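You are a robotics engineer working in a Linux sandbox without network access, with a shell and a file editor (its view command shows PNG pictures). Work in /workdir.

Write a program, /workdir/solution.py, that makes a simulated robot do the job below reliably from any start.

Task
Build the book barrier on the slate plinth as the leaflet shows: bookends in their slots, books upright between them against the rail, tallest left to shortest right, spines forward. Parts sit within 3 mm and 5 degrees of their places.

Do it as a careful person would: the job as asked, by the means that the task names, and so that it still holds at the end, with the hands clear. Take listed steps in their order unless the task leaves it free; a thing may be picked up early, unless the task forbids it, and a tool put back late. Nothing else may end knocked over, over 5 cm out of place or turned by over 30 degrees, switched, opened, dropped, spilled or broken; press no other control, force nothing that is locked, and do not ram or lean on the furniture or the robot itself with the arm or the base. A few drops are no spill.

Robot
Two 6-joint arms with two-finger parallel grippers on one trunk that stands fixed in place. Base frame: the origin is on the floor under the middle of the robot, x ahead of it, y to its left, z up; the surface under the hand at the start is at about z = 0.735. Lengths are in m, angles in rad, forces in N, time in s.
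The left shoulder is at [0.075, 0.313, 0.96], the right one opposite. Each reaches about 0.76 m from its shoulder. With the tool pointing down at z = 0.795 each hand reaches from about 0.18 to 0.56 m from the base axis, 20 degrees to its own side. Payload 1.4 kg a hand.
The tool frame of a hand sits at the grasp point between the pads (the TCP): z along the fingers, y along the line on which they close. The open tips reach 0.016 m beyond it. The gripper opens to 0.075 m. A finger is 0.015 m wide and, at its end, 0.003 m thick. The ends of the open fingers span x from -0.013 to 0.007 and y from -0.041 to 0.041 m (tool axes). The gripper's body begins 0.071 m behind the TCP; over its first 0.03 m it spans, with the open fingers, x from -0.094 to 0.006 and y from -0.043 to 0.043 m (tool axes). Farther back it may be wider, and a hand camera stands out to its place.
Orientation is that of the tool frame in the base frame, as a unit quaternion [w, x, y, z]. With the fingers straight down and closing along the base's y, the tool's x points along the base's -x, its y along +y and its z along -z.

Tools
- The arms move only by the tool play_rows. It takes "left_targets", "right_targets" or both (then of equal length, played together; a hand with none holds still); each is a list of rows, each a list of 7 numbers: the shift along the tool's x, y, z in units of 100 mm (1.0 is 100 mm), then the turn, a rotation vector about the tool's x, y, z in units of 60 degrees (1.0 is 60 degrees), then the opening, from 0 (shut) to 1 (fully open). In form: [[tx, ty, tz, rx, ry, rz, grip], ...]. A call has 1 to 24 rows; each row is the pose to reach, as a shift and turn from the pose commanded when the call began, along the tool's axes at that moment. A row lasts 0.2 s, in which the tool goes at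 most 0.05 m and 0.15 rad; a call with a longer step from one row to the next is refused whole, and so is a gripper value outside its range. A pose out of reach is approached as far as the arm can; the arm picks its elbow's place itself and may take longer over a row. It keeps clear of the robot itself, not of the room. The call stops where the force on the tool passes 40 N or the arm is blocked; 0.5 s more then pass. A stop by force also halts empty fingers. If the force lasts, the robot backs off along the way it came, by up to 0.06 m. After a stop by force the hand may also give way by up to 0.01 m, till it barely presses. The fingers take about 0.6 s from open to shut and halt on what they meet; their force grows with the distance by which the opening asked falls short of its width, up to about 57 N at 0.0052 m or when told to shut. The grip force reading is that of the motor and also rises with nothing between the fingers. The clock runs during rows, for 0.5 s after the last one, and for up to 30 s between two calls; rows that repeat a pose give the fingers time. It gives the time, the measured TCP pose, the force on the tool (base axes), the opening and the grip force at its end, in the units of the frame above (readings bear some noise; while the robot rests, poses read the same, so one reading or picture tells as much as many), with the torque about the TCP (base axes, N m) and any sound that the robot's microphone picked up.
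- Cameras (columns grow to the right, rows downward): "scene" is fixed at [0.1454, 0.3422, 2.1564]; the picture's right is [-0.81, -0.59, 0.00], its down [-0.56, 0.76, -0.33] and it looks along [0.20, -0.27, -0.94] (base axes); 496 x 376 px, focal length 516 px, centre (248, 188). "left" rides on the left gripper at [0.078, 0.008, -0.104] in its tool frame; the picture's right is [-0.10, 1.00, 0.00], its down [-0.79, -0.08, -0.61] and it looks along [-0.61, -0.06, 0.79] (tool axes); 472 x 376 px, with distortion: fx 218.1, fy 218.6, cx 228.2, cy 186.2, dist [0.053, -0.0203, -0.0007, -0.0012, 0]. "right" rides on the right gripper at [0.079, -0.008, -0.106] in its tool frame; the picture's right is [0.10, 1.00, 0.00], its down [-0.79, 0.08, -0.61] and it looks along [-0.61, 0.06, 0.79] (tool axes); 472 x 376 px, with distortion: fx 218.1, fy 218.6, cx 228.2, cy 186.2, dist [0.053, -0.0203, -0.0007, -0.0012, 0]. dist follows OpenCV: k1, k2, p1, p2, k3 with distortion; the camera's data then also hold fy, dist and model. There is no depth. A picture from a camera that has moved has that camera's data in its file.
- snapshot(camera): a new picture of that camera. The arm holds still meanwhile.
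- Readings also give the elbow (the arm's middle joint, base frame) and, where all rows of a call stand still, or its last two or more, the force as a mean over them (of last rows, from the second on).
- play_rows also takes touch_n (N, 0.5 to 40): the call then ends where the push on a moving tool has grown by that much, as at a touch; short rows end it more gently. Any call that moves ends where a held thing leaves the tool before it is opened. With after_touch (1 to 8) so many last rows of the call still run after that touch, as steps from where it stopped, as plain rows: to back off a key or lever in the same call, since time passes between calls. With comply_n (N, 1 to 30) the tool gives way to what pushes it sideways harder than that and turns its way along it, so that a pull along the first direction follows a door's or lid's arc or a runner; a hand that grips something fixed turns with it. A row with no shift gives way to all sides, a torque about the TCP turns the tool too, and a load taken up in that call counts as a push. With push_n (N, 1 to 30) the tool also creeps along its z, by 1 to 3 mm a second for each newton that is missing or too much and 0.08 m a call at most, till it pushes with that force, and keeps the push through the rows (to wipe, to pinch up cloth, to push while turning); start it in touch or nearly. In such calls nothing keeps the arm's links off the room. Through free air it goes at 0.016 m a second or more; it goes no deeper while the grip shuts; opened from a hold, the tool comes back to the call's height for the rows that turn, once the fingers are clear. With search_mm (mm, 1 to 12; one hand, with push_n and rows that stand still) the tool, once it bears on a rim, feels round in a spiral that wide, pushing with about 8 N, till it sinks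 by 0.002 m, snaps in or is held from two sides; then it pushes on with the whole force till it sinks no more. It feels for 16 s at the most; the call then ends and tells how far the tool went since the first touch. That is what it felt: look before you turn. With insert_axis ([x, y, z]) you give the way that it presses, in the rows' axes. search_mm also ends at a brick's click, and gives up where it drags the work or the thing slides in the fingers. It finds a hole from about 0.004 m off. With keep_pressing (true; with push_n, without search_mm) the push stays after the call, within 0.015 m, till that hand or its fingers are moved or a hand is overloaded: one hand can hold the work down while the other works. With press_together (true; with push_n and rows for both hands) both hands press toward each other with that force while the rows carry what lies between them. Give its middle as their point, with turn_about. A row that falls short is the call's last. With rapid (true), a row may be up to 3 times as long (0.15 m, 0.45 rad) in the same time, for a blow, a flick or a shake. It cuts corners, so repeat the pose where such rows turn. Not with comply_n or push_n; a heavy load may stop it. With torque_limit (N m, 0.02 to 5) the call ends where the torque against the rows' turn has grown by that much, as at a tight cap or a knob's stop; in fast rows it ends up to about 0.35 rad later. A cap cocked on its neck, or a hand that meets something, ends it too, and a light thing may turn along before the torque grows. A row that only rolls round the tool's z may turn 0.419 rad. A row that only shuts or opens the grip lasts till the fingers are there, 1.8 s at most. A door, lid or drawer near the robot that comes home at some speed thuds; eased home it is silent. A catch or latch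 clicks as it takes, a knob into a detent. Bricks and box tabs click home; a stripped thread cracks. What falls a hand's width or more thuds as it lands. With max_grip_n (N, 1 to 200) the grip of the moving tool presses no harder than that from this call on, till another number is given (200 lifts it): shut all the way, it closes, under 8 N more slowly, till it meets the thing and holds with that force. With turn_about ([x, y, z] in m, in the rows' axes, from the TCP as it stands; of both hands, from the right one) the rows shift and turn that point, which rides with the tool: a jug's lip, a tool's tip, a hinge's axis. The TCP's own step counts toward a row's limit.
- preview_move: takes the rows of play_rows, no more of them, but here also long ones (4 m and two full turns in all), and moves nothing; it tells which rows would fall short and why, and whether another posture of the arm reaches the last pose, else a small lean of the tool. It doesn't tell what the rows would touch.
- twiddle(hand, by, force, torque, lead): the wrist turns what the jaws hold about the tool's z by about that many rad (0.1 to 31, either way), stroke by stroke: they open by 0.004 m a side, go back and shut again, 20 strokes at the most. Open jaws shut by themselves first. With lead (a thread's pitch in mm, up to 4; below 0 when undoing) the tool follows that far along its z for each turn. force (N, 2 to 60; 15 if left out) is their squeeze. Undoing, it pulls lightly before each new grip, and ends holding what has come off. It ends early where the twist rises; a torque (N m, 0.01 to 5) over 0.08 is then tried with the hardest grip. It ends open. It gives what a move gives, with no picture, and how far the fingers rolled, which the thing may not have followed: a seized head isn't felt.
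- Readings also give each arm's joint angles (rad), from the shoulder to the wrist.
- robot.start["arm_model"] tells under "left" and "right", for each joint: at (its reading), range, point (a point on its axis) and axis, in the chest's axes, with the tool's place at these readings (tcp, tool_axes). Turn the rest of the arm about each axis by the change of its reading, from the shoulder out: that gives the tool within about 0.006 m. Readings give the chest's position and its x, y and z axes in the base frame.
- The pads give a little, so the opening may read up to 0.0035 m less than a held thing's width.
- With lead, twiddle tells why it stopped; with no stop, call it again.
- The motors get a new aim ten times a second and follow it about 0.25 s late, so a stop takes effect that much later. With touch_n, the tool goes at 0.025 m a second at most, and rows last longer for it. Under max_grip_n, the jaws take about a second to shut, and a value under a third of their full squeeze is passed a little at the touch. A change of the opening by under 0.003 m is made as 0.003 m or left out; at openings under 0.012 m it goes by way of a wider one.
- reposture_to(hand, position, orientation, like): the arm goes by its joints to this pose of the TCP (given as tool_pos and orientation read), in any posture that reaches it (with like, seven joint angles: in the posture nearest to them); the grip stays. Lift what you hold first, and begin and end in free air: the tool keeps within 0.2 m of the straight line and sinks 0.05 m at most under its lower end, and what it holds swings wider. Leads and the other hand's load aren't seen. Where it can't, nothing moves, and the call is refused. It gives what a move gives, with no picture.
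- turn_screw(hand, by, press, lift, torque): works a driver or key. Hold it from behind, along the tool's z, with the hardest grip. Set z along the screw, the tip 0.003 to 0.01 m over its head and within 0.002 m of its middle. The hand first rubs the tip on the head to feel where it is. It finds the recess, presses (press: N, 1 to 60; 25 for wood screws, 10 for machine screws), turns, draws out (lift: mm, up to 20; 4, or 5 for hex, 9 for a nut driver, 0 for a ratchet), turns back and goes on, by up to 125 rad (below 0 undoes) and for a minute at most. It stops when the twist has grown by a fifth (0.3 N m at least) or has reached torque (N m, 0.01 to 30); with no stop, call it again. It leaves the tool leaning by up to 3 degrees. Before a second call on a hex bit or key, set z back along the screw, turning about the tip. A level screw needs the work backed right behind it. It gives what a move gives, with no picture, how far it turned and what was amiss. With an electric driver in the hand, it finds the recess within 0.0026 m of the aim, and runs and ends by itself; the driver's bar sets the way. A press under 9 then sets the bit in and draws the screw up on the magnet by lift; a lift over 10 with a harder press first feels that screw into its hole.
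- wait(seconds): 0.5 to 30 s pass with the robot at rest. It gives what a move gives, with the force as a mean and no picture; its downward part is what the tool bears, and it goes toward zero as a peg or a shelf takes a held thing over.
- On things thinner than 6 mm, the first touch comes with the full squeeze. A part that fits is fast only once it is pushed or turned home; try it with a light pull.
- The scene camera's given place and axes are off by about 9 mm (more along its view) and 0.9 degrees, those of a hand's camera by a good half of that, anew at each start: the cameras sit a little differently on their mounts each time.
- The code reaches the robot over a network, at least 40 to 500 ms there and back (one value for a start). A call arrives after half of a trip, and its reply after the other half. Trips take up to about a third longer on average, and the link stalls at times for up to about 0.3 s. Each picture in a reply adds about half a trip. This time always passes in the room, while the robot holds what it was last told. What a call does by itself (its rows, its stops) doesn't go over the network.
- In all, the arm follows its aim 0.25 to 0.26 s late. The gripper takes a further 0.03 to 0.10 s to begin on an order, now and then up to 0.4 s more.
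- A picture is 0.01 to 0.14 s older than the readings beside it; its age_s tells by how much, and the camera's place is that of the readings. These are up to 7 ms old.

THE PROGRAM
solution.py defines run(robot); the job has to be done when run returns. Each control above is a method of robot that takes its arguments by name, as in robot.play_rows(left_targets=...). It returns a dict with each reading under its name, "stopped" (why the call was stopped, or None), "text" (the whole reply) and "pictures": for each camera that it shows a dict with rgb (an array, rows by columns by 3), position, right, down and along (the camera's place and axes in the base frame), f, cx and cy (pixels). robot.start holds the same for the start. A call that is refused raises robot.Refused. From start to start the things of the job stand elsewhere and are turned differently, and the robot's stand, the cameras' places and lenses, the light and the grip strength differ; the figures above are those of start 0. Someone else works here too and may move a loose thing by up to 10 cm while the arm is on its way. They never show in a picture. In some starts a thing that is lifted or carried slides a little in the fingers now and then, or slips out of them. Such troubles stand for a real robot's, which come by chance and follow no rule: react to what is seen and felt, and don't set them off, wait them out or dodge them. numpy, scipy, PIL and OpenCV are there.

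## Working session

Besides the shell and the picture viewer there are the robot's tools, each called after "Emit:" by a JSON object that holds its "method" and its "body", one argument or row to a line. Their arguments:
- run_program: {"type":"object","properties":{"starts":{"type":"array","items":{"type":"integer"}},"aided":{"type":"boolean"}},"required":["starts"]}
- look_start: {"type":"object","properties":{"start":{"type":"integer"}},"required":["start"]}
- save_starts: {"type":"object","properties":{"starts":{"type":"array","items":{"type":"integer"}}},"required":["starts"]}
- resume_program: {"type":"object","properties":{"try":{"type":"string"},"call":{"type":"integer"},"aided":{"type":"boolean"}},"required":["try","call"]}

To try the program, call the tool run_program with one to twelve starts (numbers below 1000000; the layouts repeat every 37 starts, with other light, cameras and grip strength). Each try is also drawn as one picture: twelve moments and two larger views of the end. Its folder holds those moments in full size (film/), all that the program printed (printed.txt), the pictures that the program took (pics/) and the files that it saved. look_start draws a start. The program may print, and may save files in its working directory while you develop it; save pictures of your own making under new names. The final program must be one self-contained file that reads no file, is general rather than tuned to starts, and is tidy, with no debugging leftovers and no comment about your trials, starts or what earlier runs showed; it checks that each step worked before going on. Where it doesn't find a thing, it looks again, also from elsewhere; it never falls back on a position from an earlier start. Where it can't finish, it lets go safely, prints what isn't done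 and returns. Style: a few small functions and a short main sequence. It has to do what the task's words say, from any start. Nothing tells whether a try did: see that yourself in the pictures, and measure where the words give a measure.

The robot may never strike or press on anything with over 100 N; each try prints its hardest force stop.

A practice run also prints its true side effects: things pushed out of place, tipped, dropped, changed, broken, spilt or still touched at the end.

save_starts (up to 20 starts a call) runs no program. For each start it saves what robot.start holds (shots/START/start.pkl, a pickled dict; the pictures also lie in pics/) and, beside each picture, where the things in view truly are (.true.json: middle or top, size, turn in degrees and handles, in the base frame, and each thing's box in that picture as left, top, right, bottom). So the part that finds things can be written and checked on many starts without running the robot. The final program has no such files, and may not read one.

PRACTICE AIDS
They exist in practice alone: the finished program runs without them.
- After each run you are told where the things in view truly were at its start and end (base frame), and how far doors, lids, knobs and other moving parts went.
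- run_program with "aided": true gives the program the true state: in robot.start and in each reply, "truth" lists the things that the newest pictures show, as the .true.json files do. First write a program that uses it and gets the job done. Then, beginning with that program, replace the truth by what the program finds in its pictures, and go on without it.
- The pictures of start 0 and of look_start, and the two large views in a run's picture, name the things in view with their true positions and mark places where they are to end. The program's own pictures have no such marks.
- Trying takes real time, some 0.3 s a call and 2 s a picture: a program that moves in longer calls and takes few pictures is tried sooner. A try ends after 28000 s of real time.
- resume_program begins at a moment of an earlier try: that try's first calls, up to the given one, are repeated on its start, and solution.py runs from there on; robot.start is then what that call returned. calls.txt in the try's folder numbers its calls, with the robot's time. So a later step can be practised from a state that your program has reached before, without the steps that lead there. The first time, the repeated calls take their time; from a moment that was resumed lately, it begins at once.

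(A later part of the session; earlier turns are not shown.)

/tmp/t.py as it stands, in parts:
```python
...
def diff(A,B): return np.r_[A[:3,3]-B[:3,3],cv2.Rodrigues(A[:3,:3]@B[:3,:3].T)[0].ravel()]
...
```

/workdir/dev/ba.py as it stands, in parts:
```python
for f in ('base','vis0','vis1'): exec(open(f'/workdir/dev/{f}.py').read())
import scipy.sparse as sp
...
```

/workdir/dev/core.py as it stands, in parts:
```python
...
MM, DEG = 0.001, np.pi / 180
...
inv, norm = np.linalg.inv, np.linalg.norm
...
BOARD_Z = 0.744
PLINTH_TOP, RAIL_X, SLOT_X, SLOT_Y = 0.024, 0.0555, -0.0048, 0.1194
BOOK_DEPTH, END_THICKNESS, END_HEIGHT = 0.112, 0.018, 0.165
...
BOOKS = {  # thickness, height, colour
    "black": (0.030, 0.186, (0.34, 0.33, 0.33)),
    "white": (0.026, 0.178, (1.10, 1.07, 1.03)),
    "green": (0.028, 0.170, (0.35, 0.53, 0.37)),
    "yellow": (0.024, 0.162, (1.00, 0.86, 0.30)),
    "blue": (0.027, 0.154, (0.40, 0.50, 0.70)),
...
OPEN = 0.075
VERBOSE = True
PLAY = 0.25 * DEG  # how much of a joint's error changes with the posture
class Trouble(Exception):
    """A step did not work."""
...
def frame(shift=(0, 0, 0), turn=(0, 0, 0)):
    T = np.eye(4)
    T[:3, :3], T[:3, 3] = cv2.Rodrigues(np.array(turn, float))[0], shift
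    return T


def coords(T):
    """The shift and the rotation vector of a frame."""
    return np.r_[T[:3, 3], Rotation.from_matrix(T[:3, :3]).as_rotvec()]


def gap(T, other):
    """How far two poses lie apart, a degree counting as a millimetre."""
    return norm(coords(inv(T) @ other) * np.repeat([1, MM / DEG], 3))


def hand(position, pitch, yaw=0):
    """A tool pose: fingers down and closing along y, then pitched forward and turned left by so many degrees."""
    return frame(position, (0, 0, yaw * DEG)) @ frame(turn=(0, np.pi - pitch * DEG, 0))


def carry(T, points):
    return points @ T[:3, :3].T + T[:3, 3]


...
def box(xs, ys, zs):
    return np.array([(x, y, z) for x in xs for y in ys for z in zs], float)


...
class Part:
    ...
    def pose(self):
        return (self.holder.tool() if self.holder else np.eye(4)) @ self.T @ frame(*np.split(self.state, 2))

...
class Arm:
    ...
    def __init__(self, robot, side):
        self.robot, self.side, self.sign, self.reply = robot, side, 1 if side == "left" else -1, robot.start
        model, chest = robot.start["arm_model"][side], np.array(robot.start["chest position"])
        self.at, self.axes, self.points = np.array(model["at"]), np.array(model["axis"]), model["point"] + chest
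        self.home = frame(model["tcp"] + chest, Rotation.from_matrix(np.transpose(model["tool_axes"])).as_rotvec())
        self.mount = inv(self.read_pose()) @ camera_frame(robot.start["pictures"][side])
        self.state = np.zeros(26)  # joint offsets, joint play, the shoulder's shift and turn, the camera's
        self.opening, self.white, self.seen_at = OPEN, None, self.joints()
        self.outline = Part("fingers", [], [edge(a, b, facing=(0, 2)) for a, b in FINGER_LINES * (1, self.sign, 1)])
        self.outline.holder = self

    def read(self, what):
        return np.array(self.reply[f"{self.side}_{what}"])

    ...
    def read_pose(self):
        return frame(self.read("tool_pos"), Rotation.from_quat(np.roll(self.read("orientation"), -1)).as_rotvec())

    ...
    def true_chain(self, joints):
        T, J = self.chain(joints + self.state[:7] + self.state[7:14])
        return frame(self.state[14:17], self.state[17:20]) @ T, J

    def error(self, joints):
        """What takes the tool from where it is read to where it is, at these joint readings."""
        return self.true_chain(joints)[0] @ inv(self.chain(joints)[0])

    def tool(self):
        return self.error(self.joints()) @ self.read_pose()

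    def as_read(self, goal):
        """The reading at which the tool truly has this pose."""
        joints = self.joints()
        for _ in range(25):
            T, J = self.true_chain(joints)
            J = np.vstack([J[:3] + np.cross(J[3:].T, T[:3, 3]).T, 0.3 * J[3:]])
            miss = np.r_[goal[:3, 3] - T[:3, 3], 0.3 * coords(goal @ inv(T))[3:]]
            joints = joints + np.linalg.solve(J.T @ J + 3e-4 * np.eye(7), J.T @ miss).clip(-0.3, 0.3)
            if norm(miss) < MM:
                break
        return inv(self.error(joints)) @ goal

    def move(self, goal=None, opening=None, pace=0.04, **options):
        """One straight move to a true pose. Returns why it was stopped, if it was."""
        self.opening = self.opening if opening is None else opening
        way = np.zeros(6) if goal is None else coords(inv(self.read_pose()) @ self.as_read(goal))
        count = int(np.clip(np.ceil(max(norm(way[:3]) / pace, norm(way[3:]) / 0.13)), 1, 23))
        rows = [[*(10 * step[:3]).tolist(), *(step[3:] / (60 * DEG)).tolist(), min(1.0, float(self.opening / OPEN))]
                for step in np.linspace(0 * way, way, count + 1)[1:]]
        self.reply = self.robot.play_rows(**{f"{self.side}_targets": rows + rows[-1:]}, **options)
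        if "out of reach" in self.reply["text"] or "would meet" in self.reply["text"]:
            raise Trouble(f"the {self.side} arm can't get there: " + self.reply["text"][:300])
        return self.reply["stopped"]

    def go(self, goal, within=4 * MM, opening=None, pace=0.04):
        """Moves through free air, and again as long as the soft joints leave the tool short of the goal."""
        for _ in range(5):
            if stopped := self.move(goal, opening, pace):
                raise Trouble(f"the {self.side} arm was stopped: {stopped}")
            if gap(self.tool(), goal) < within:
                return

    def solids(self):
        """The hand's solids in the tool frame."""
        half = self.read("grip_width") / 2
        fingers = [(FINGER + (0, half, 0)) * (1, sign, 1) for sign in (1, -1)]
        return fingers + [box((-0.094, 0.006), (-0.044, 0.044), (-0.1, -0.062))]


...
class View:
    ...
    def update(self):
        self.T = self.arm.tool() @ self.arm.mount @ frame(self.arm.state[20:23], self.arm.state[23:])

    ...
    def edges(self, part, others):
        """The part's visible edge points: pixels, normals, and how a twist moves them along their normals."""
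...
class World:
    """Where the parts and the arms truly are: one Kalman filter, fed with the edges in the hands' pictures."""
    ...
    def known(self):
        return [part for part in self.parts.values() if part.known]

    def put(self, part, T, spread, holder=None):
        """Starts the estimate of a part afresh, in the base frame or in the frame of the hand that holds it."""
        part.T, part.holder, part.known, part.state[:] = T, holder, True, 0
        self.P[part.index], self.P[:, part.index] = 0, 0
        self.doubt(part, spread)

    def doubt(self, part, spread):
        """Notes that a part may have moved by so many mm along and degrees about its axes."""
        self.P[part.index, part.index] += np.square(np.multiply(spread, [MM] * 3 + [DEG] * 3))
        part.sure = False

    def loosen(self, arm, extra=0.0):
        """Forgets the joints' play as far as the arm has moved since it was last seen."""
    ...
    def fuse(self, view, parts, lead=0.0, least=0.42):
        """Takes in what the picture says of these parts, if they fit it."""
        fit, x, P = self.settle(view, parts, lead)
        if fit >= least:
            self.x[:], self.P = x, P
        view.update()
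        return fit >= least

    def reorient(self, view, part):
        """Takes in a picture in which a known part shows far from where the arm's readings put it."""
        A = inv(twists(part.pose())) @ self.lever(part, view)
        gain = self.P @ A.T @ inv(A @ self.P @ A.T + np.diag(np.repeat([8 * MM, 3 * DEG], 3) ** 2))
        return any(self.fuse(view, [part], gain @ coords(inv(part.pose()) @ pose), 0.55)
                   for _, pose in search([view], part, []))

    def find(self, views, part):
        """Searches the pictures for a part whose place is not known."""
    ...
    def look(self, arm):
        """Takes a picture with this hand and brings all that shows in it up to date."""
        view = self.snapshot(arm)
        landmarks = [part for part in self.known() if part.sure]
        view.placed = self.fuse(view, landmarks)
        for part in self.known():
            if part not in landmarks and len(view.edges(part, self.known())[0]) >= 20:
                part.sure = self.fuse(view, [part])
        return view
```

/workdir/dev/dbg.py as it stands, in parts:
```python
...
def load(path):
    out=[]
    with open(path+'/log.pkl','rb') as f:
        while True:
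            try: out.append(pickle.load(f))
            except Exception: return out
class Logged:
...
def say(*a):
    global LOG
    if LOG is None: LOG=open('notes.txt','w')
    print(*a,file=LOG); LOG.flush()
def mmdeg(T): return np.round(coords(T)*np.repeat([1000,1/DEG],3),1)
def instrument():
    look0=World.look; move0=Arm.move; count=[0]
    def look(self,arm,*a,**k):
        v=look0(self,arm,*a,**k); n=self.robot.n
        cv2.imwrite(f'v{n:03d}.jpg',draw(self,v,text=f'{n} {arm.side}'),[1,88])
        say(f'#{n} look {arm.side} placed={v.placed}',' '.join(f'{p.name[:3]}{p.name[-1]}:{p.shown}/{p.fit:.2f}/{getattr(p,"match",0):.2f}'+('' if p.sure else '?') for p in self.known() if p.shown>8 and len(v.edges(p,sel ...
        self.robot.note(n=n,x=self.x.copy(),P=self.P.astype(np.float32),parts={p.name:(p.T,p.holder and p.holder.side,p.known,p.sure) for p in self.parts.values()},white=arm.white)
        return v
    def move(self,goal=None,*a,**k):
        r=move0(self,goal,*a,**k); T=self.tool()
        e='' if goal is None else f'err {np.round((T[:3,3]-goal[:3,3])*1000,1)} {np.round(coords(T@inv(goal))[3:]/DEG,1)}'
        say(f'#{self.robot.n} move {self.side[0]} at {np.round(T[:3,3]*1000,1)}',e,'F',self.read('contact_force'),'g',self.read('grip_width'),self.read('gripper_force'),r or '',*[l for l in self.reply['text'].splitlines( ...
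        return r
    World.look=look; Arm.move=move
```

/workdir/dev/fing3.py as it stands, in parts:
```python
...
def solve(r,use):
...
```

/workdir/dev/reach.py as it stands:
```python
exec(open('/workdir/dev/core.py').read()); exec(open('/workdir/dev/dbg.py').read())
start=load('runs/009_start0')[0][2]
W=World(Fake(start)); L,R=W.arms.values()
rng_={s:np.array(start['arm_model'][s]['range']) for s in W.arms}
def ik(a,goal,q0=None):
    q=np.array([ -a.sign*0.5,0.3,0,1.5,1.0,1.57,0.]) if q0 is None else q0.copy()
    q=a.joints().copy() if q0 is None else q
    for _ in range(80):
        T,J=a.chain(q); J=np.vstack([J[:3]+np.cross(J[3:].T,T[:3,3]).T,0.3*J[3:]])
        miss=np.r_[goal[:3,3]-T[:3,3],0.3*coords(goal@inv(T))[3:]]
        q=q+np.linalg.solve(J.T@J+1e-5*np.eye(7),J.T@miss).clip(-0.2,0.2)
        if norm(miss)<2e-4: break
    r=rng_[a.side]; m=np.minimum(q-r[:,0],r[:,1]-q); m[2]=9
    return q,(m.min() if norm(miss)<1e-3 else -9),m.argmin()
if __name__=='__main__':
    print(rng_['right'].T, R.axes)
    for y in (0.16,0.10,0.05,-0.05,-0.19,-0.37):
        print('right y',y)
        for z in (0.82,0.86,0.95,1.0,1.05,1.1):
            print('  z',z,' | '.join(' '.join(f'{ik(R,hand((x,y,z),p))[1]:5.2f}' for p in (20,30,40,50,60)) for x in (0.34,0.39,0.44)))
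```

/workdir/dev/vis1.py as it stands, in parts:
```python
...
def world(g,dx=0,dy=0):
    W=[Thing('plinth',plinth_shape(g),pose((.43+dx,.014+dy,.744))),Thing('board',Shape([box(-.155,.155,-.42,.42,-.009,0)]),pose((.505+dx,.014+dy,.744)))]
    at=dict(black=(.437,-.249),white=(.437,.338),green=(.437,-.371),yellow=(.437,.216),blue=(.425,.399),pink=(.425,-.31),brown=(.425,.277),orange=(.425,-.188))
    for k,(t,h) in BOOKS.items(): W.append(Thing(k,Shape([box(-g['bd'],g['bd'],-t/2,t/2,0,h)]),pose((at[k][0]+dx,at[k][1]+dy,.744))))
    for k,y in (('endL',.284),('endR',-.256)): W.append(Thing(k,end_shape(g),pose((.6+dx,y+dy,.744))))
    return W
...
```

```bash
cd /workdir && ls runs | head -40; cat $(ls runs/008_start*/solution.py | head -1); cat > /tmp/r2.py <<'E'
exec(open('/workdir/dev/reach.py').read().split("if __name__")[0])
for p,pi,yaw in (((.34,.08,1.02),15,0),((.40,.04,1.0),28,25),((.30,.22,1.0),30,0),((.32,.40,1.03),22,-15),((.36,.10,1.0),12,0),((.30,.40,1.05),30,0)):
    print(p,pi,yaw,ik(L,hand(p,pi,yaw)))
print('bookend grasp left arm')
for x,y in ((.62,.284),(.67,.284),(.67,.334),(.445,.133),(.495,.183),(.495,.133)):
    print(x,y,' | '.join(' '.join(f'{ik(L,hand((x,y,z),p))[1]:5.2f}' for p in (0,10,20,30,40,50)) for z in (0.895,0.93,0.97)))
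print('right')
for x,y in ((.62,-.256),(.67,-.256),(.67,-.206),(.445,-.105),(.495,-.055),(.445,-.055)):
    print(x,y,' | '.join(' '.join(f'{ik(R,hand((x,y,z),p))[1]:5.2f}' for p in (0,10,20,30,40,50)) for z in (0.895,0.93,0.97)))
E
python /tmp/r2.py
```

```text
002_start1
004_start0
005_start0
006_start0
007_start0
008_start1
008_start10
008_start13
008_start2
008_start22
008_start27
008_start3
008_start32
008_start5
008_start6
008_start8
008_start9
009_start0
exec(open('/workdir/dev/base.py').read())
def run(robot):
    robot=Logged(robot)
    L=Arm(robot,'left'); R=Arm(robot,'right')
    def v(a,p,o,**k):
        if a.move(p,o,hold=2,**k): a.snap()
    for a,sg in ((L,1),(R,-1)):
        v(a,[0.33,sg*0.36,1.02],ori(15),g=1)
        v(a,[0.42,sg*0.26,1.02],ori(18),g=0.2)
        v(a,[0.36,sg*0.10,1.0],ori(12),g=0.2)
        v(a,[0.40,sg*0.04,0.99],ori(20),g=1)
        v(a,[0.30,sg*0.22,0.97],ori(40),g=0.2)
        v(a,[0.40,sg*0.33,1.12],ori(70),g=1)
        v(a,None,None,g=0.6)
        v(a,None,None,g=0.2)
(0.34, 0.08, 1.02) 15 0 (array([0.6668, 0.2813, 0.    , 1.3273, 1.3255, 1.7315, 0.6501]), np.float64(0.2103430175325498), np.int64(4))
(0.4, 0.04, 1.0) 28 25 (array([0.7373, 0.5107, 0.    , 1.1024, 1.3256, 2.0185, 1.1275]), np.float64(0.21025787581780553), np.int64(4))
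(0.3, 0.22, 1.0) 30 0 (array([ 0.3892, -0.3686,  0.    ,  2.0807,  0.939 ,  1.7616,  0.3413]), np.float64(0.5968989721179766), np.int64(4))
(0.32, 0.4, 1.03) 22 -15 (array([-0.4158, -0.1071,  0.    ,  1.7239,  1.2199,  1.3337, -0.641 ]), np.float64(0.31598730352508375), np.int64(4))
(0.36, 0.1, 1.0) 12 0 (array([0.5752, 0.3267, 0.    , 1.3469, 1.2915, 1.6841, 0.5652]), np.float64(0.24439176428210452), np.int64(4))
(0.3, 0.4, 1.05) 30 0 (array([-0.4742, -0.2968,  0.    ,  1.8296,  1.1344,  1.3404, -0.4182]), np.float64(0.4014635719929982), np.int64(4))
bookend grasp left arm
0.62 0.284 -9.00 -9.00 -9.00  0.73  1.11  1.45 | -9.00 -9.00 -9.00  0.57  0.99  1.34 | -9.00 -9.00 -9.00 -9.00  0.83  1.19
0.67 0.284 -9.00 -9.00 -9.00 -9.00  0.82  1.22 | -9.00 -9.00 -9.00 -9.00  0.65  1.13 | -9.00 -9.00 -9.00 -9.00 -9.00  0.99
0.67 0.334 -9.00 -9.00 -9.00 -9.00  0.81  1.21 | -9.00 -9.00 -9.00 -9.00  0.63  1.12 | -9.00 -9.00 -9.00 -9.00 -9.00  0.98
0.445 0.133  0.24  0.51  0.77  1.02  1.04  0.85 |  0.10  0.38  0.64  0.89  1.13  0.93 | -0.11  0.21  0.48  0.73  0.98  1.05
0.495 0.183  0.07  0.43  0.73  1.01  1.15  0.94 | -9.00  0.29  0.60  0.88  1.16  1.02 | -9.00  0.09  0.43  0.73  1.01  1.13
0.495 0.133 -9.00  0.36  0.67  0.96  1.24  1.04 | -9.00  0.21  0.54  0.83  1.11  1.12 | -9.00 -0.07  0.37  0.67  0.96  1.19
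right
0.62 -0.256 -9.00 -9.00 -9.00  0.72  1.10  1.45 | -9.00 -9.00 -9.00  0.56  0.98  1.33 | -9.00 -9.00 -9.00 -9.00  0.82  1.19
0.67 -0.256 -9.00 -9.00 -9.00 -9.00  0.80  1.20 | -9.00 -9.00 -9.00 -9.00  0.62  1.11 | -9.00 -9.00 -9.00 -9.00 -9.00  0.97
0.67 -0.206 -9.00 -9.00 -9.00 -9.00  0.71  1.15 | -9.00 -9.00 -9.00 -9.00  0.48  1.05 | -9.00 -9.00 -9.00 -9.00 -9.00  0.90
0.445 -0.105  0.20  0.48  0.73  0.98  1.11  0.93 |  0.04  0.34  0.60  0.85  1.11  1.00 | -0.27  0.17  0.44  0.70  0.95  1.09
0.495 -0.055 -9.00  0.12  0.53  0.83  1.12  1.07 | -9.00 -9.00  0.38  0.70  0.99  1.07 | -9.00 -9.00  0.15  0.54  0.84  1.07
0.445 -0.055  0.06  0.39  0.65  0.90  1.13  1.01 | -9.00  0.24  0.52  0.78  1.03  1.01 | -9.00  0.03  0.36  0.62  0.88  1.01
```

```bash
cd /workdir && ls shots/0 shots/0/pics; python -c "
import json
d=json.load(open('shots/0/pics/000_scene.true.json'))
print(type(d)); 
for t in (d if isinstance(d,list) else d.get('things',d)):
    s=json.dumps(t)
    if 'bookend' in s or 'black' in s or 'plinth' in s: print(s)
"; cat runs/009_start0/printed.txt | head -20; cat runs/009_start0/calls.txt | head -5
```

```text
shots/0:
pics
start.pkl

shots/0/pics:
000_left.json
000_left.png
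000_left.true.json
000_right.json
000_right.png
000_right.true.json
000_scene.json
000_scene.png
000_scene.true.json
<class 'dict'>
{"name": "granite bookend", "centre": [0.6, 0.284, 0.826], "size": [0.018, 0.09, 0.165], "yaw": -90.0, "tilt": 0, "foot_top_z": [0.744, 0.909], "box": [103, 229, 147, 268]}
{"name": "granite bookend", "centre": [0.6, -0.256, 0.826], "size": [0.018, 0.09, 0.165], "yaw": -90.0, "tilt": 0, "foot_top_z": [0.744, 0.909], "box": [235, 78, 264, 126]}
{"name": "black pocket book", "centre": [0.437, -0.249, 0.837], "size": [0.03, 0.112, 0.186], "yaw": -90.0, "tilt": 0, "foot_top_z": [0.744, 0.93], "box": [275, 103, 318, 161]}
1 2.9 s play_rows
2 4.0 s play_rows
3 7.1 s play_rows
4 7.2 s snapshot
5 8.8 s play_rows
```

```bash
cd /workdir && python - <<'E'
import re
s=open('dev/core.py').read()
s=s.replace('''        self.at, self.axes, self.points = np.array(model["at"]), np.array(model["axis"]), model["point"] + chest
''','''        self.at, self.axes, self.points = np.array(model["at"]), np.array(model["axis"]), model["point"] + chest
        self.ranges = np.array(model["range"])
''')
old=s[s.index('    def as_read(self, goal):'):s.index('    def move(self, goal=None')]
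new='''    def solve(self, goal):
        """The joint readings at which the tool truly has this pose, and whether the arm gets there with ease."""
        joints = self.joints()
        for _ in range(30):
            T, J = self.true_chain(joints)
            J = np.vstack([J[:3] + np.cross(J[3:].T, T[:3, 3]).T, 0.3 * J[3:]])
            miss = np.r_[goal[:3, 3] - T[:3, 3], 0.3 * coords(goal @ inv(T))[3:]]
            joints = joints + np.linalg.solve(J.T @ J + 1e-4 * np.eye(7), J.T @ miss).clip(-0.3, 0.3)
            if norm(miss) < MM:
                break
        room = np.minimum(joints - self.ranges[:, 0], self.ranges[:, 1] - joints)[self.axes.any(1)]
        return joints, norm(miss) < MM and room.min() > 0.1 and joints[3] > 0.4

'''
s=s.replace(old,new)
s=s.replace('''        way = np.zeros(6) if goal is None else coords(inv(self.read_pose()) @ self.as_read(goal))
''','''        way = np.zeros(6)
        if goal is not None:
            way = coords(inv(self.error(self.solve(goal)[0]) @ self.read_pose()) @ goal)
''')
open('dev/core.py','w').write(s)
E
cat > dev/task.py <<'E'
# ---------------------------------------------------------------- getting about

CELL = 0.004
CAMERA = box((0.06, 0.096), (-0.024, 0.024), (-0.124, -0.086))
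SURVEY = (((0.34, 0.08, 1.02), 15, 0), ((0.40, 0.04, 1.0), 28, 25), ((0.30, 0.22, 1.0), 30, 0),
          ((0.32, 0.40, 1.03), 22, -15))


def shifted(T, x=0.0, y=0.0, z=0.0):
    return frame((x, y, z)) @ T


def cells(points):
    return tuple(np.moveaxis(((points[..., :2] + (0, 0.8)) / CELL).astype(int).clip(0, 399), -1, 0))


def skyline(world):
    """A map of how high things stand, widened by a margin."""
    heights = np.full((400, 400), BOARD_Z if len(world.known()) == len(world.parts) else BOARD_Z + 0.21)
    for part in world.known():
        if not part.holder:
            points = carry(part.pose(), part.edges[:, :3])
            np.maximum.at(heights, cells(points), points[:, 2])
    return cv2.dilate(heights, np.ones((9, 9)))


def travel(world, arm, goal, opening=None, within=4 * MM):
    """Takes the hand and its load to a pose by the shortest way that leads over all that stands between."""
    start, heights = arm.tool(), skyline(world)
    bulk = [((corners[:, None] + corners) / 2).reshape(-1, 3) for corners in (*arm.solids(), CAMERA)]
    bulk += [carry(inv(start) @ part.pose(), part.edges[::5, :3]) for part in world.known() if part.holder is arm]
    bulk = np.unique(np.vstack([np.vstack(bulk) @ T[:3, :3].T for T in (start, goal)]).round(3), axis=0)

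    def level(a, b):
        points = bulk + np.linspace(a, b, int(norm(b - a) / 0.02) + 2)[:, None] * (1, 1, 0)
        return (heights[cells(points)] - points[..., 2]).max() + 0.016

    a, b, routes = start[:3, 3], goal[:3, 3], []
    for via in (a, b, *(box(np.arange(-0.15, 0.16, 0.05), np.arange(-0.2, 0.21, 0.04), [0]) + (a + b) / 2)):
        first, second = level(a, via), level(via, b)
        stops = [np.r_[a[:2], max(a[2], first)], np.r_[via[:2], max(first, second, min(a[2], b[2]))],
                 np.r_[b[:2], max(b[2], second)]]
        if via[0] > min(a[0], b[0], 0.34) - MM:
            routes.append((norm(np.diff([a, *stops, b], axis=0), axis=1).sum(), stops))
    for _, stops in sorted(routes, key=lambda route: route[0]):
        poses = [shifted(T, *(stop - T[:3, 3])) for T, stop in zip((start, goal, goal), stops)]
        poses = [T for T, last in zip(poses, [start, *poses]) if min(gap(T, last), gap(T, goal)) > 3 * MM]
        if all(arm.solve(T)[1] for T in poses):
            for T in poses:
                arm.go(T, 10 * MM, opening)
            return arm.go(goal, within, opening)
    raise Trouble(f"the {arm.side} arm finds no free way")


def park(world, arm):
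    travel(world, arm, hand((0.28, arm.sign * 0.38, 1.02), 35), OPEN, 10 * MM)


def survey(world):
    """Looks over the table with both hands and searches the pictures for all parts whose place is not known."""
    plinth, views = world.parts["plinth"], []
    for arm in world.arms.values():
        for (x, y, z), pitch, yaw in SURVEY:
            travel(world, arm, hand((x, arm.sign * y, z), pitch, arm.sign * yaw), OPEN, 10 * MM)
            view = world.look(arm)
            if not plinth.known and world.find([view], plinth):
                plinth.known = plinth.sure = view.placed = world.fuse(view, [plinth], least=0.55)
            elif plinth.known and not view.placed:
                view.placed = world.reorient(view, plinth)
            views.append(view)
    for name in ("yellow", "orange", "blue", "green", "pink", "brown", "black", "white", "left bookend", "right bookend"):
        if not world.parts[name].known:
            world.find(views, world.parts[name])


# ---------------------------------------------------------------- books

def book_grip(part):
    """The tool's pose in a book's frame: the fingertips hold it by the spine."""
    return hand((4 * MM - BOOK_DEPTH / 2, 0, max(0.088, part.size[2] - 0.09)), 48)


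def hold(world, arm, part):
    """Shuts the hand on a part, which the pads turn and shift into line."""
    arm.move(opening=0)
    inside = inv(arm.tool()) @ part.pose()
    inside = frame(inside[:3, 3] * (1, 0, 1), (0, np.arctan2(inside[0, 2], inside[0, 0]), 0))
    world.put(part, inside, (1.5, 0.4, 1.5, 0.4, 1.5, 0.4), arm)


def let_go(world, arm, part, opening):
    T = part.pose()
    arm.move(opening=opening)
    return T


def standing(T, z):
    return frame((*T[:2, 3], z), (0, 0, np.arctan2(T[1, 0], T[0, 0])))


def places():
    y, found = SLOT_Y - END_THICKNESS / 2, {}
    slack = (2 * y - sum(book[0] for book in BOOKS.values())) / (len(BOOKS) + 1)
    for name, (thickness, _, _) in BOOKS.items():
        y -= slack + thickness
        found[name] = frame((RAIL_X - BOOK_DEPTH / 2, y + thickness / 2, PLINTH_TOP))
    return found
E
cat >> dev/dbg.py <<'E'
def checkpoint(W,name):
    r=W.robot; W.robot=None
    for a in W.arms.values(): a.robot=None
    st=dict(x=W.x.copy(),P=W.P.copy(),n=r.n,
        parts={k:{f:(v.side if f=='holder' and v else v) for f,v in vars(p).items() if f not in('edges','edge_ids','hulls','spots','state','index','size')} for k,p in W.parts.items()},
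        arms={k:{f:v for f,v in vars(a).items() if f not in('robot','state','index','outline')} for k,a in W.arms.items()},start=r.start)
    pickle.dump(st,open(f'ck_{name}.pkl','wb')); say(f'checkpoint {name} at call {r.n}')
    W.robot=r
    for a in W.arms.values(): a.robot=r
def restore(robot,path):
    st=pickle.load(open(path,'rb')); robot.start=st['start']; robot.n=st['n']; W=World(robot); W.x[:]=st['x']; W.P=st['P']
    for k,d in st['arms'].items(): vars(W.arms[k]).update(d)
    for k,d in st['parts'].items():
        vars(W.parts[k]).update(d); W.parts[k].holder=W.arms.get(d['holder'])
    return W
def truth_poses(reply):
    out={}
    t=reply.get('truth') or []
    if isinstance(t,dict): t=[x for v in t.values() for x in (v if isinstance(v,list) else [v])]
    for t in t:
        if not isinstance(t,dict) or 'name' not in t: continue
        n=t['name']
        if 'bookend' in n: k='left bookend' if t['centre'][1]>0.04 else 'right bookend'
        elif 'pocket' in n: k=n.split()[0]
        elif 'plinth' in n: k='plinth'
        else: continue
        out[k]=t
    return out
TRUE={}
def compare(W,names=None):
    T=truth_poses(W.robot.last); 
    if 'plinth' in T: TRUE['plinth']=T['plinth']
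    if 'plinth' not in TRUE or not W.parts['plinth'].known: return
    o=np.array(TRUE['plinth']['centre'])*(1,1,0)+(0,0,BOARD_Z); back=inv(W.parts['plinth'].pose())
    for k,t in T.items():
        p=W.parts[k]
        if k=='plinth' or not p.known or (names and k not in names): continue
        E=back@p.pose(); c=carry(E,np.array([0,0,p.size[2]/2])); tr=np.array(t['centre'])-o
        say(f'      {k}: est {np.round(c*1000,1)} rot {mmdeg(E)[3:]}  true {np.round(tr*1000)} yaw {(t["yaw"]+180)%180-90:.1f} tilt {t["tilt"]}  diff {np.round((c-tr)*1000,1)}')
E
sed -i 's/^VERBOSE = True/VERBOSE = False/' dev/core.py
cat > solution.py <<'E'
for f in ('core','dbg','task'): exec(open(f'/workdir/dev/{f}.py').read())
def run(robot):
    robot=Logged(robot); instrument(); W=World(robot); L,R=W.arms.values(); PL=W.parts['plinth']
    survey(W); compare(W); checkpoint(W,'survey')
    say('unknown',[p.name for p in W.parts.values() if not p.known])
    a=R; p=W.parts['black']; th=p.size[1]
    def look(): 
        v=W.look(a); compare(W,[p.name]); return v
    travel(W,a,p.pose()@hand((-0.086,0,p.size[2]+0.035),30),OPEN); look(); compare(W)
    travel(W,a,p.pose()@shifted(book_grip(p),-0.03,0,0.02),OPEN,2*MM); W.doubt(p,(2,2,0,0,0,1)); look()
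    a.go(p.pose()@shifted(book_grip(p),-0.024,0,0.005),1.5*MM,th+0.014)
    a.go(p.pose()@book_grip(p),2*MM); look(); checkpoint(W,'pregrip')
    hold(W,a,p); look(); say('in hand',mmdeg(inv(book_grip(p))@inv(p.pose())@a.tool()))
    a.move(shifted(a.tool(),z=0.02)); W.loosen(a,0.2*DEG); W.doubt(p,(1,0.2,1,0.2,2,0.2)); look(); say('in hand',mmdeg(inv(book_grip(p))@inv(p.pose())@a.tool()))
    at=shifted(places()['black'],-0.024)
    def goal(**k): return PL.pose()@shifted(at,**k)@inv(p.pose())@a.tool()
    travel(W,a,goal(y=-0.025,z=0.02)); W.doubt(p,(1,0.2,1,0.2,2,0.2)); look(); say('in hand',mmdeg(inv(book_grip(p))@inv(p.pose())@a.tool()))
    checkpoint(W,'above')
    for y in (-0.006,-0.002,0,0):
        a.move(goal(y=y,z=0.003)); look(); say('off',mmdeg(inv(PL.pose()@at)@p.pose()))
    for k in range(3):
        a.move(shifted(a.tool(),z=-0.003)); say('off',mmdeg(inv(PL.pose()@at)@p.pose()))
    look(); say('off',mmdeg(inv(PL.pose()@at)@p.pose()))
    T=let_go(W,a,p,th+0.014); W.put(p,standing(T,BOARD_Z+PLINTH_TOP),(1.5,1,0,0,0,1)); look(); say('off',mmdeg(inv(PL.pose()@at)@p.pose()))
    a.move(shifted(a.tool(),x=-0.028)); look(); say('off',mmdeg(inv(PL.pose()@at)@p.pose())); checkpoint(W,'set')
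    push=hand((-BOOK_DEPTH/2-0.017,0,0.088),48)
    a.go(p.pose()@shifted(push,-0.005),1.5*MM,0.012)
    a.move(PL.pose()@places()['black']@shifted(push,0.002),pace=0.005)
    W.put(p,PL.pose()@places()['black'],(3,1,0,0,0,1)); look(); say('off',mmdeg(inv(PL.pose()@places()['black'])@p.pose()))
    a.move(shifted(a.tool(),x=-0.02,z=0.01),OPEN); W.doubt(p,(2,1,0,0,0,1)); look(); say('off',mmdeg(inv(PL.pose()@places()['black'])@p.pose()))
E
python - <<'E'
import os; os.chdir('/workdir')
for f in ('core','dbg','task'): exec(open(f'/workdir/dev/{f}.py').read())
print({k:T[:3,3] for k,T in places().items()})
E
```

```text
{'black': array([-0.0005,  0.0942,  0.024 ]), 'white': array([-0.0005,  0.065 ,  0.024 ]), 'green': array([-0.0005,  0.0368,  0.024 ]), 'yellow': array([-0.0005,  0.0096,  0.024 ]), 'blue': array([-0.0005, -0.0171,  0.024 ]), 'pink': array([-0.0005, -0.0438,  0.024 ]), 'brown': array([-0.0005, -0.07  ,  0.024 ]), 'orange': array([-0.0005, -0.0967,  0.024 ])}
```

Emit:
{"method": "run_program", "body": {
  "starts": [0],
  "aided": true
}}

```text
start 0: the program crashed; ended at 5 s after 4 calls; force stops 0; side effects: none; picture: runs/010_start0/film.png
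truly, at the start (base frame, m): granite bookend middle [0.6, 0.284, 0.826], turned -90.0 degrees; granite bookend middle [0.6, -0.256, 0.826], turned -90.0 degrees; black pocket book middle [0.437, -0.249, 0.837], turned -90.0 degrees; white pocket book middle [0.437, 0.338, 0.833], turned -90.0 degrees; green pocket book middle [0.437, -0.371, 0.829], turned -90.0 degrees; yellow pocket book middle [0.437, 0.216, 0.825], turned -90.0 degrees; blue pocket book middle [0.425, 0.399, 0.821], turned -90.0 degrees; pink pocket book middle [0.425, -0.31, 0.817], turned -90.0 degrees; brown pocket book middle [0.425, 0.277, 0.813], turned -90.0 degrees; orange pocket book middle [0.425, -0.188, 0.809], turned -90.0 degrees
truly, at the end (base frame, m): granite bookend middle [0.6, 0.284, 0.826], turned -90.0 degrees; granite bookend middle [0.6, -0.256, 0.826], turned -90.0 degrees; black pocket book middle [0.437, -0.249, 0.837], turned -90.0 degrees; white pocket book middle [0.437, 0.338, 0.833], turned -90.0 degrees; green pocket book middle [0.437, -0.371, 0.829], turned -90.0 degrees; yellow pocket book middle [0.437, 0.216, 0.825], turned -90.0 degrees; blue pocket book middle [0.425, 0.399, 0.821], turned -90.0 degrees; pink pocket book middle [0.425, -0.31, 0.817], turned -90.0 degrees; brown pocket book middle [0.425, 0.277, 0.813], turned -90.0 degrees; orange pocket book middle [0.425, -0.188, 0.809], turned -90.0 degrees; slate plinth middle [0.43, 0.014, 0.77], turned -90.0 degrees; green project board middle [0.505, 0.014, 0.745], turned -90.0 degrees
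truly, parts that move: brown shipping box left bottom flap turns from 90 (shut) to 0 (open) degrees: 0 at the start, 0 to 0 on the way, 0 at the end
Traceback (most recent call last):
  File "solution.py", line 4, in run
    survey(W); compare(W); checkpoint(W,'survey')
    ~~~~~~^^^
  File "<string>", line 65, in survey
  File "<string>", line 59, in look
  File "<string>", line 562, in look
  File "<string>", line 527, in fuse
  File "<string>", line 499, in settle
  File "<string>", line 468, in align
ValueError: not enough values to unpack (expected 5, got 0)
```

```bash
cd /workdir && sed -i 's/view.placed = self.fuse(view, landmarks)/view.placed = bool(landmarks) and self.fuse(view, landmarks)/' dev/core.py && sed -i "s/    look0=World.look;/    global look0\n    look0=World.look;/" dev/dbg.py && sed -i 's/^    global look0$//' dev/dbg.py
```

```text
(no output)
```

Emit:
{"method": "run_program", "body": {
  "starts": [0],
  "aided": true
}}

```text
start 0: the program crashed; ended at 100 s after 71 calls; force stops 0; side effects: bb black is still touched; picture: runs/011_start0/film.png
truly, at the start (base frame, m): granite bookend middle [0.6, 0.284, 0.826], turned -90.0 degrees; granite bookend middle [0.6, -0.256, 0.826], turned -90.0 degrees; black pocket book middle [0.437, -0.249, 0.837], turned -90.0 degrees; white pocket book middle [0.437, 0.338, 0.833], turned -90.0 degrees; green pocket book middle [0.437, -0.371, 0.829], turned -90.0 degrees; yellow pocket book middle [0.437, 0.216, 0.825], turned -90.0 degrees; blue pocket book middle [0.425, 0.399, 0.821], turned -90.0 degrees; pink pocket book middle [0.425, -0.31, 0.817], turned -90.0 degrees; brown pocket book middle [0.425, 0.277, 0.813], turned -90.0 degrees; orange pocket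 book middle [0.425, -0.188, 0.809], turned -90.0 degrees
truly, at the end (base frame, m): granite bookend middle [0.6, 0.284, 0.826], turned -90.0 degrees; granite bookend middle [0.6, -0.256, 0.826], turned -90.0 degrees; black pocket book middle [0.408, 0.11, 0.861], turned -94.0 degrees; white pocket book middle [0.437, 0.338, 0.833], turned -90.0 degrees; green pocket book middle [0.437, -0.371, 0.829], turned -90.0 degrees; yellow pocket book middle [0.437, 0.216, 0.825], turned -90.0 degrees; blue pocket book middle [0.425, 0.399, 0.821], turned -90.0 degrees; pink pocket book middle [0.425, -0.31, 0.817], turned -90.0 degrees; brown pocket book middle [0.425, 0.277, 0.813], turned -90.0 degrees; orange pocket book middle [0.425, -0.188, 0.809], turned -90.0 degrees; slate plinth middle [0.43, 0.014, 0.77], turned -90.0 degrees; green project board middle [0.505, 0.014, 0.745], turned -90.0 degrees
truly, parts that move: brown shipping box left bottom flap turns from 90 (shut) to 0 (open) degrees: 0 at the start, 0 to 0 on the way, 0 at the end
Traceback (most recent call last):
  File "solution.py", line 27, in run
    a.go(p.pose()@shifted(push,-0.005),1.5*MM,0.012)
    ~~~~^^^^^^^^^^^^^^^^^^^^^^^^^^^^^^^^^^^^^^^^^^^^
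  File "<string>", line 243, in go
  File "<string>", line 66, in move
  File "<string>", line 237, in move
<run_path>.Trouble: the right arm can't get there: time_s: 100.1
left_tool_pos: [0.3234, 0.4143, 1.0342]
left_orientation: [0.206, 0.15, 0.967, -0.005]
left_contact_force: [-0.3, 0.2, -0.4]
left_ft_torque: [0.01, -0.03, 0.01]
left_grip_width: 0.075
left_gripper_force: 0.2
left_joint angles: [-0.45, -0.113, 0.0, 1.717, 1.196, 1.33, -0.717]
left_elbow
```

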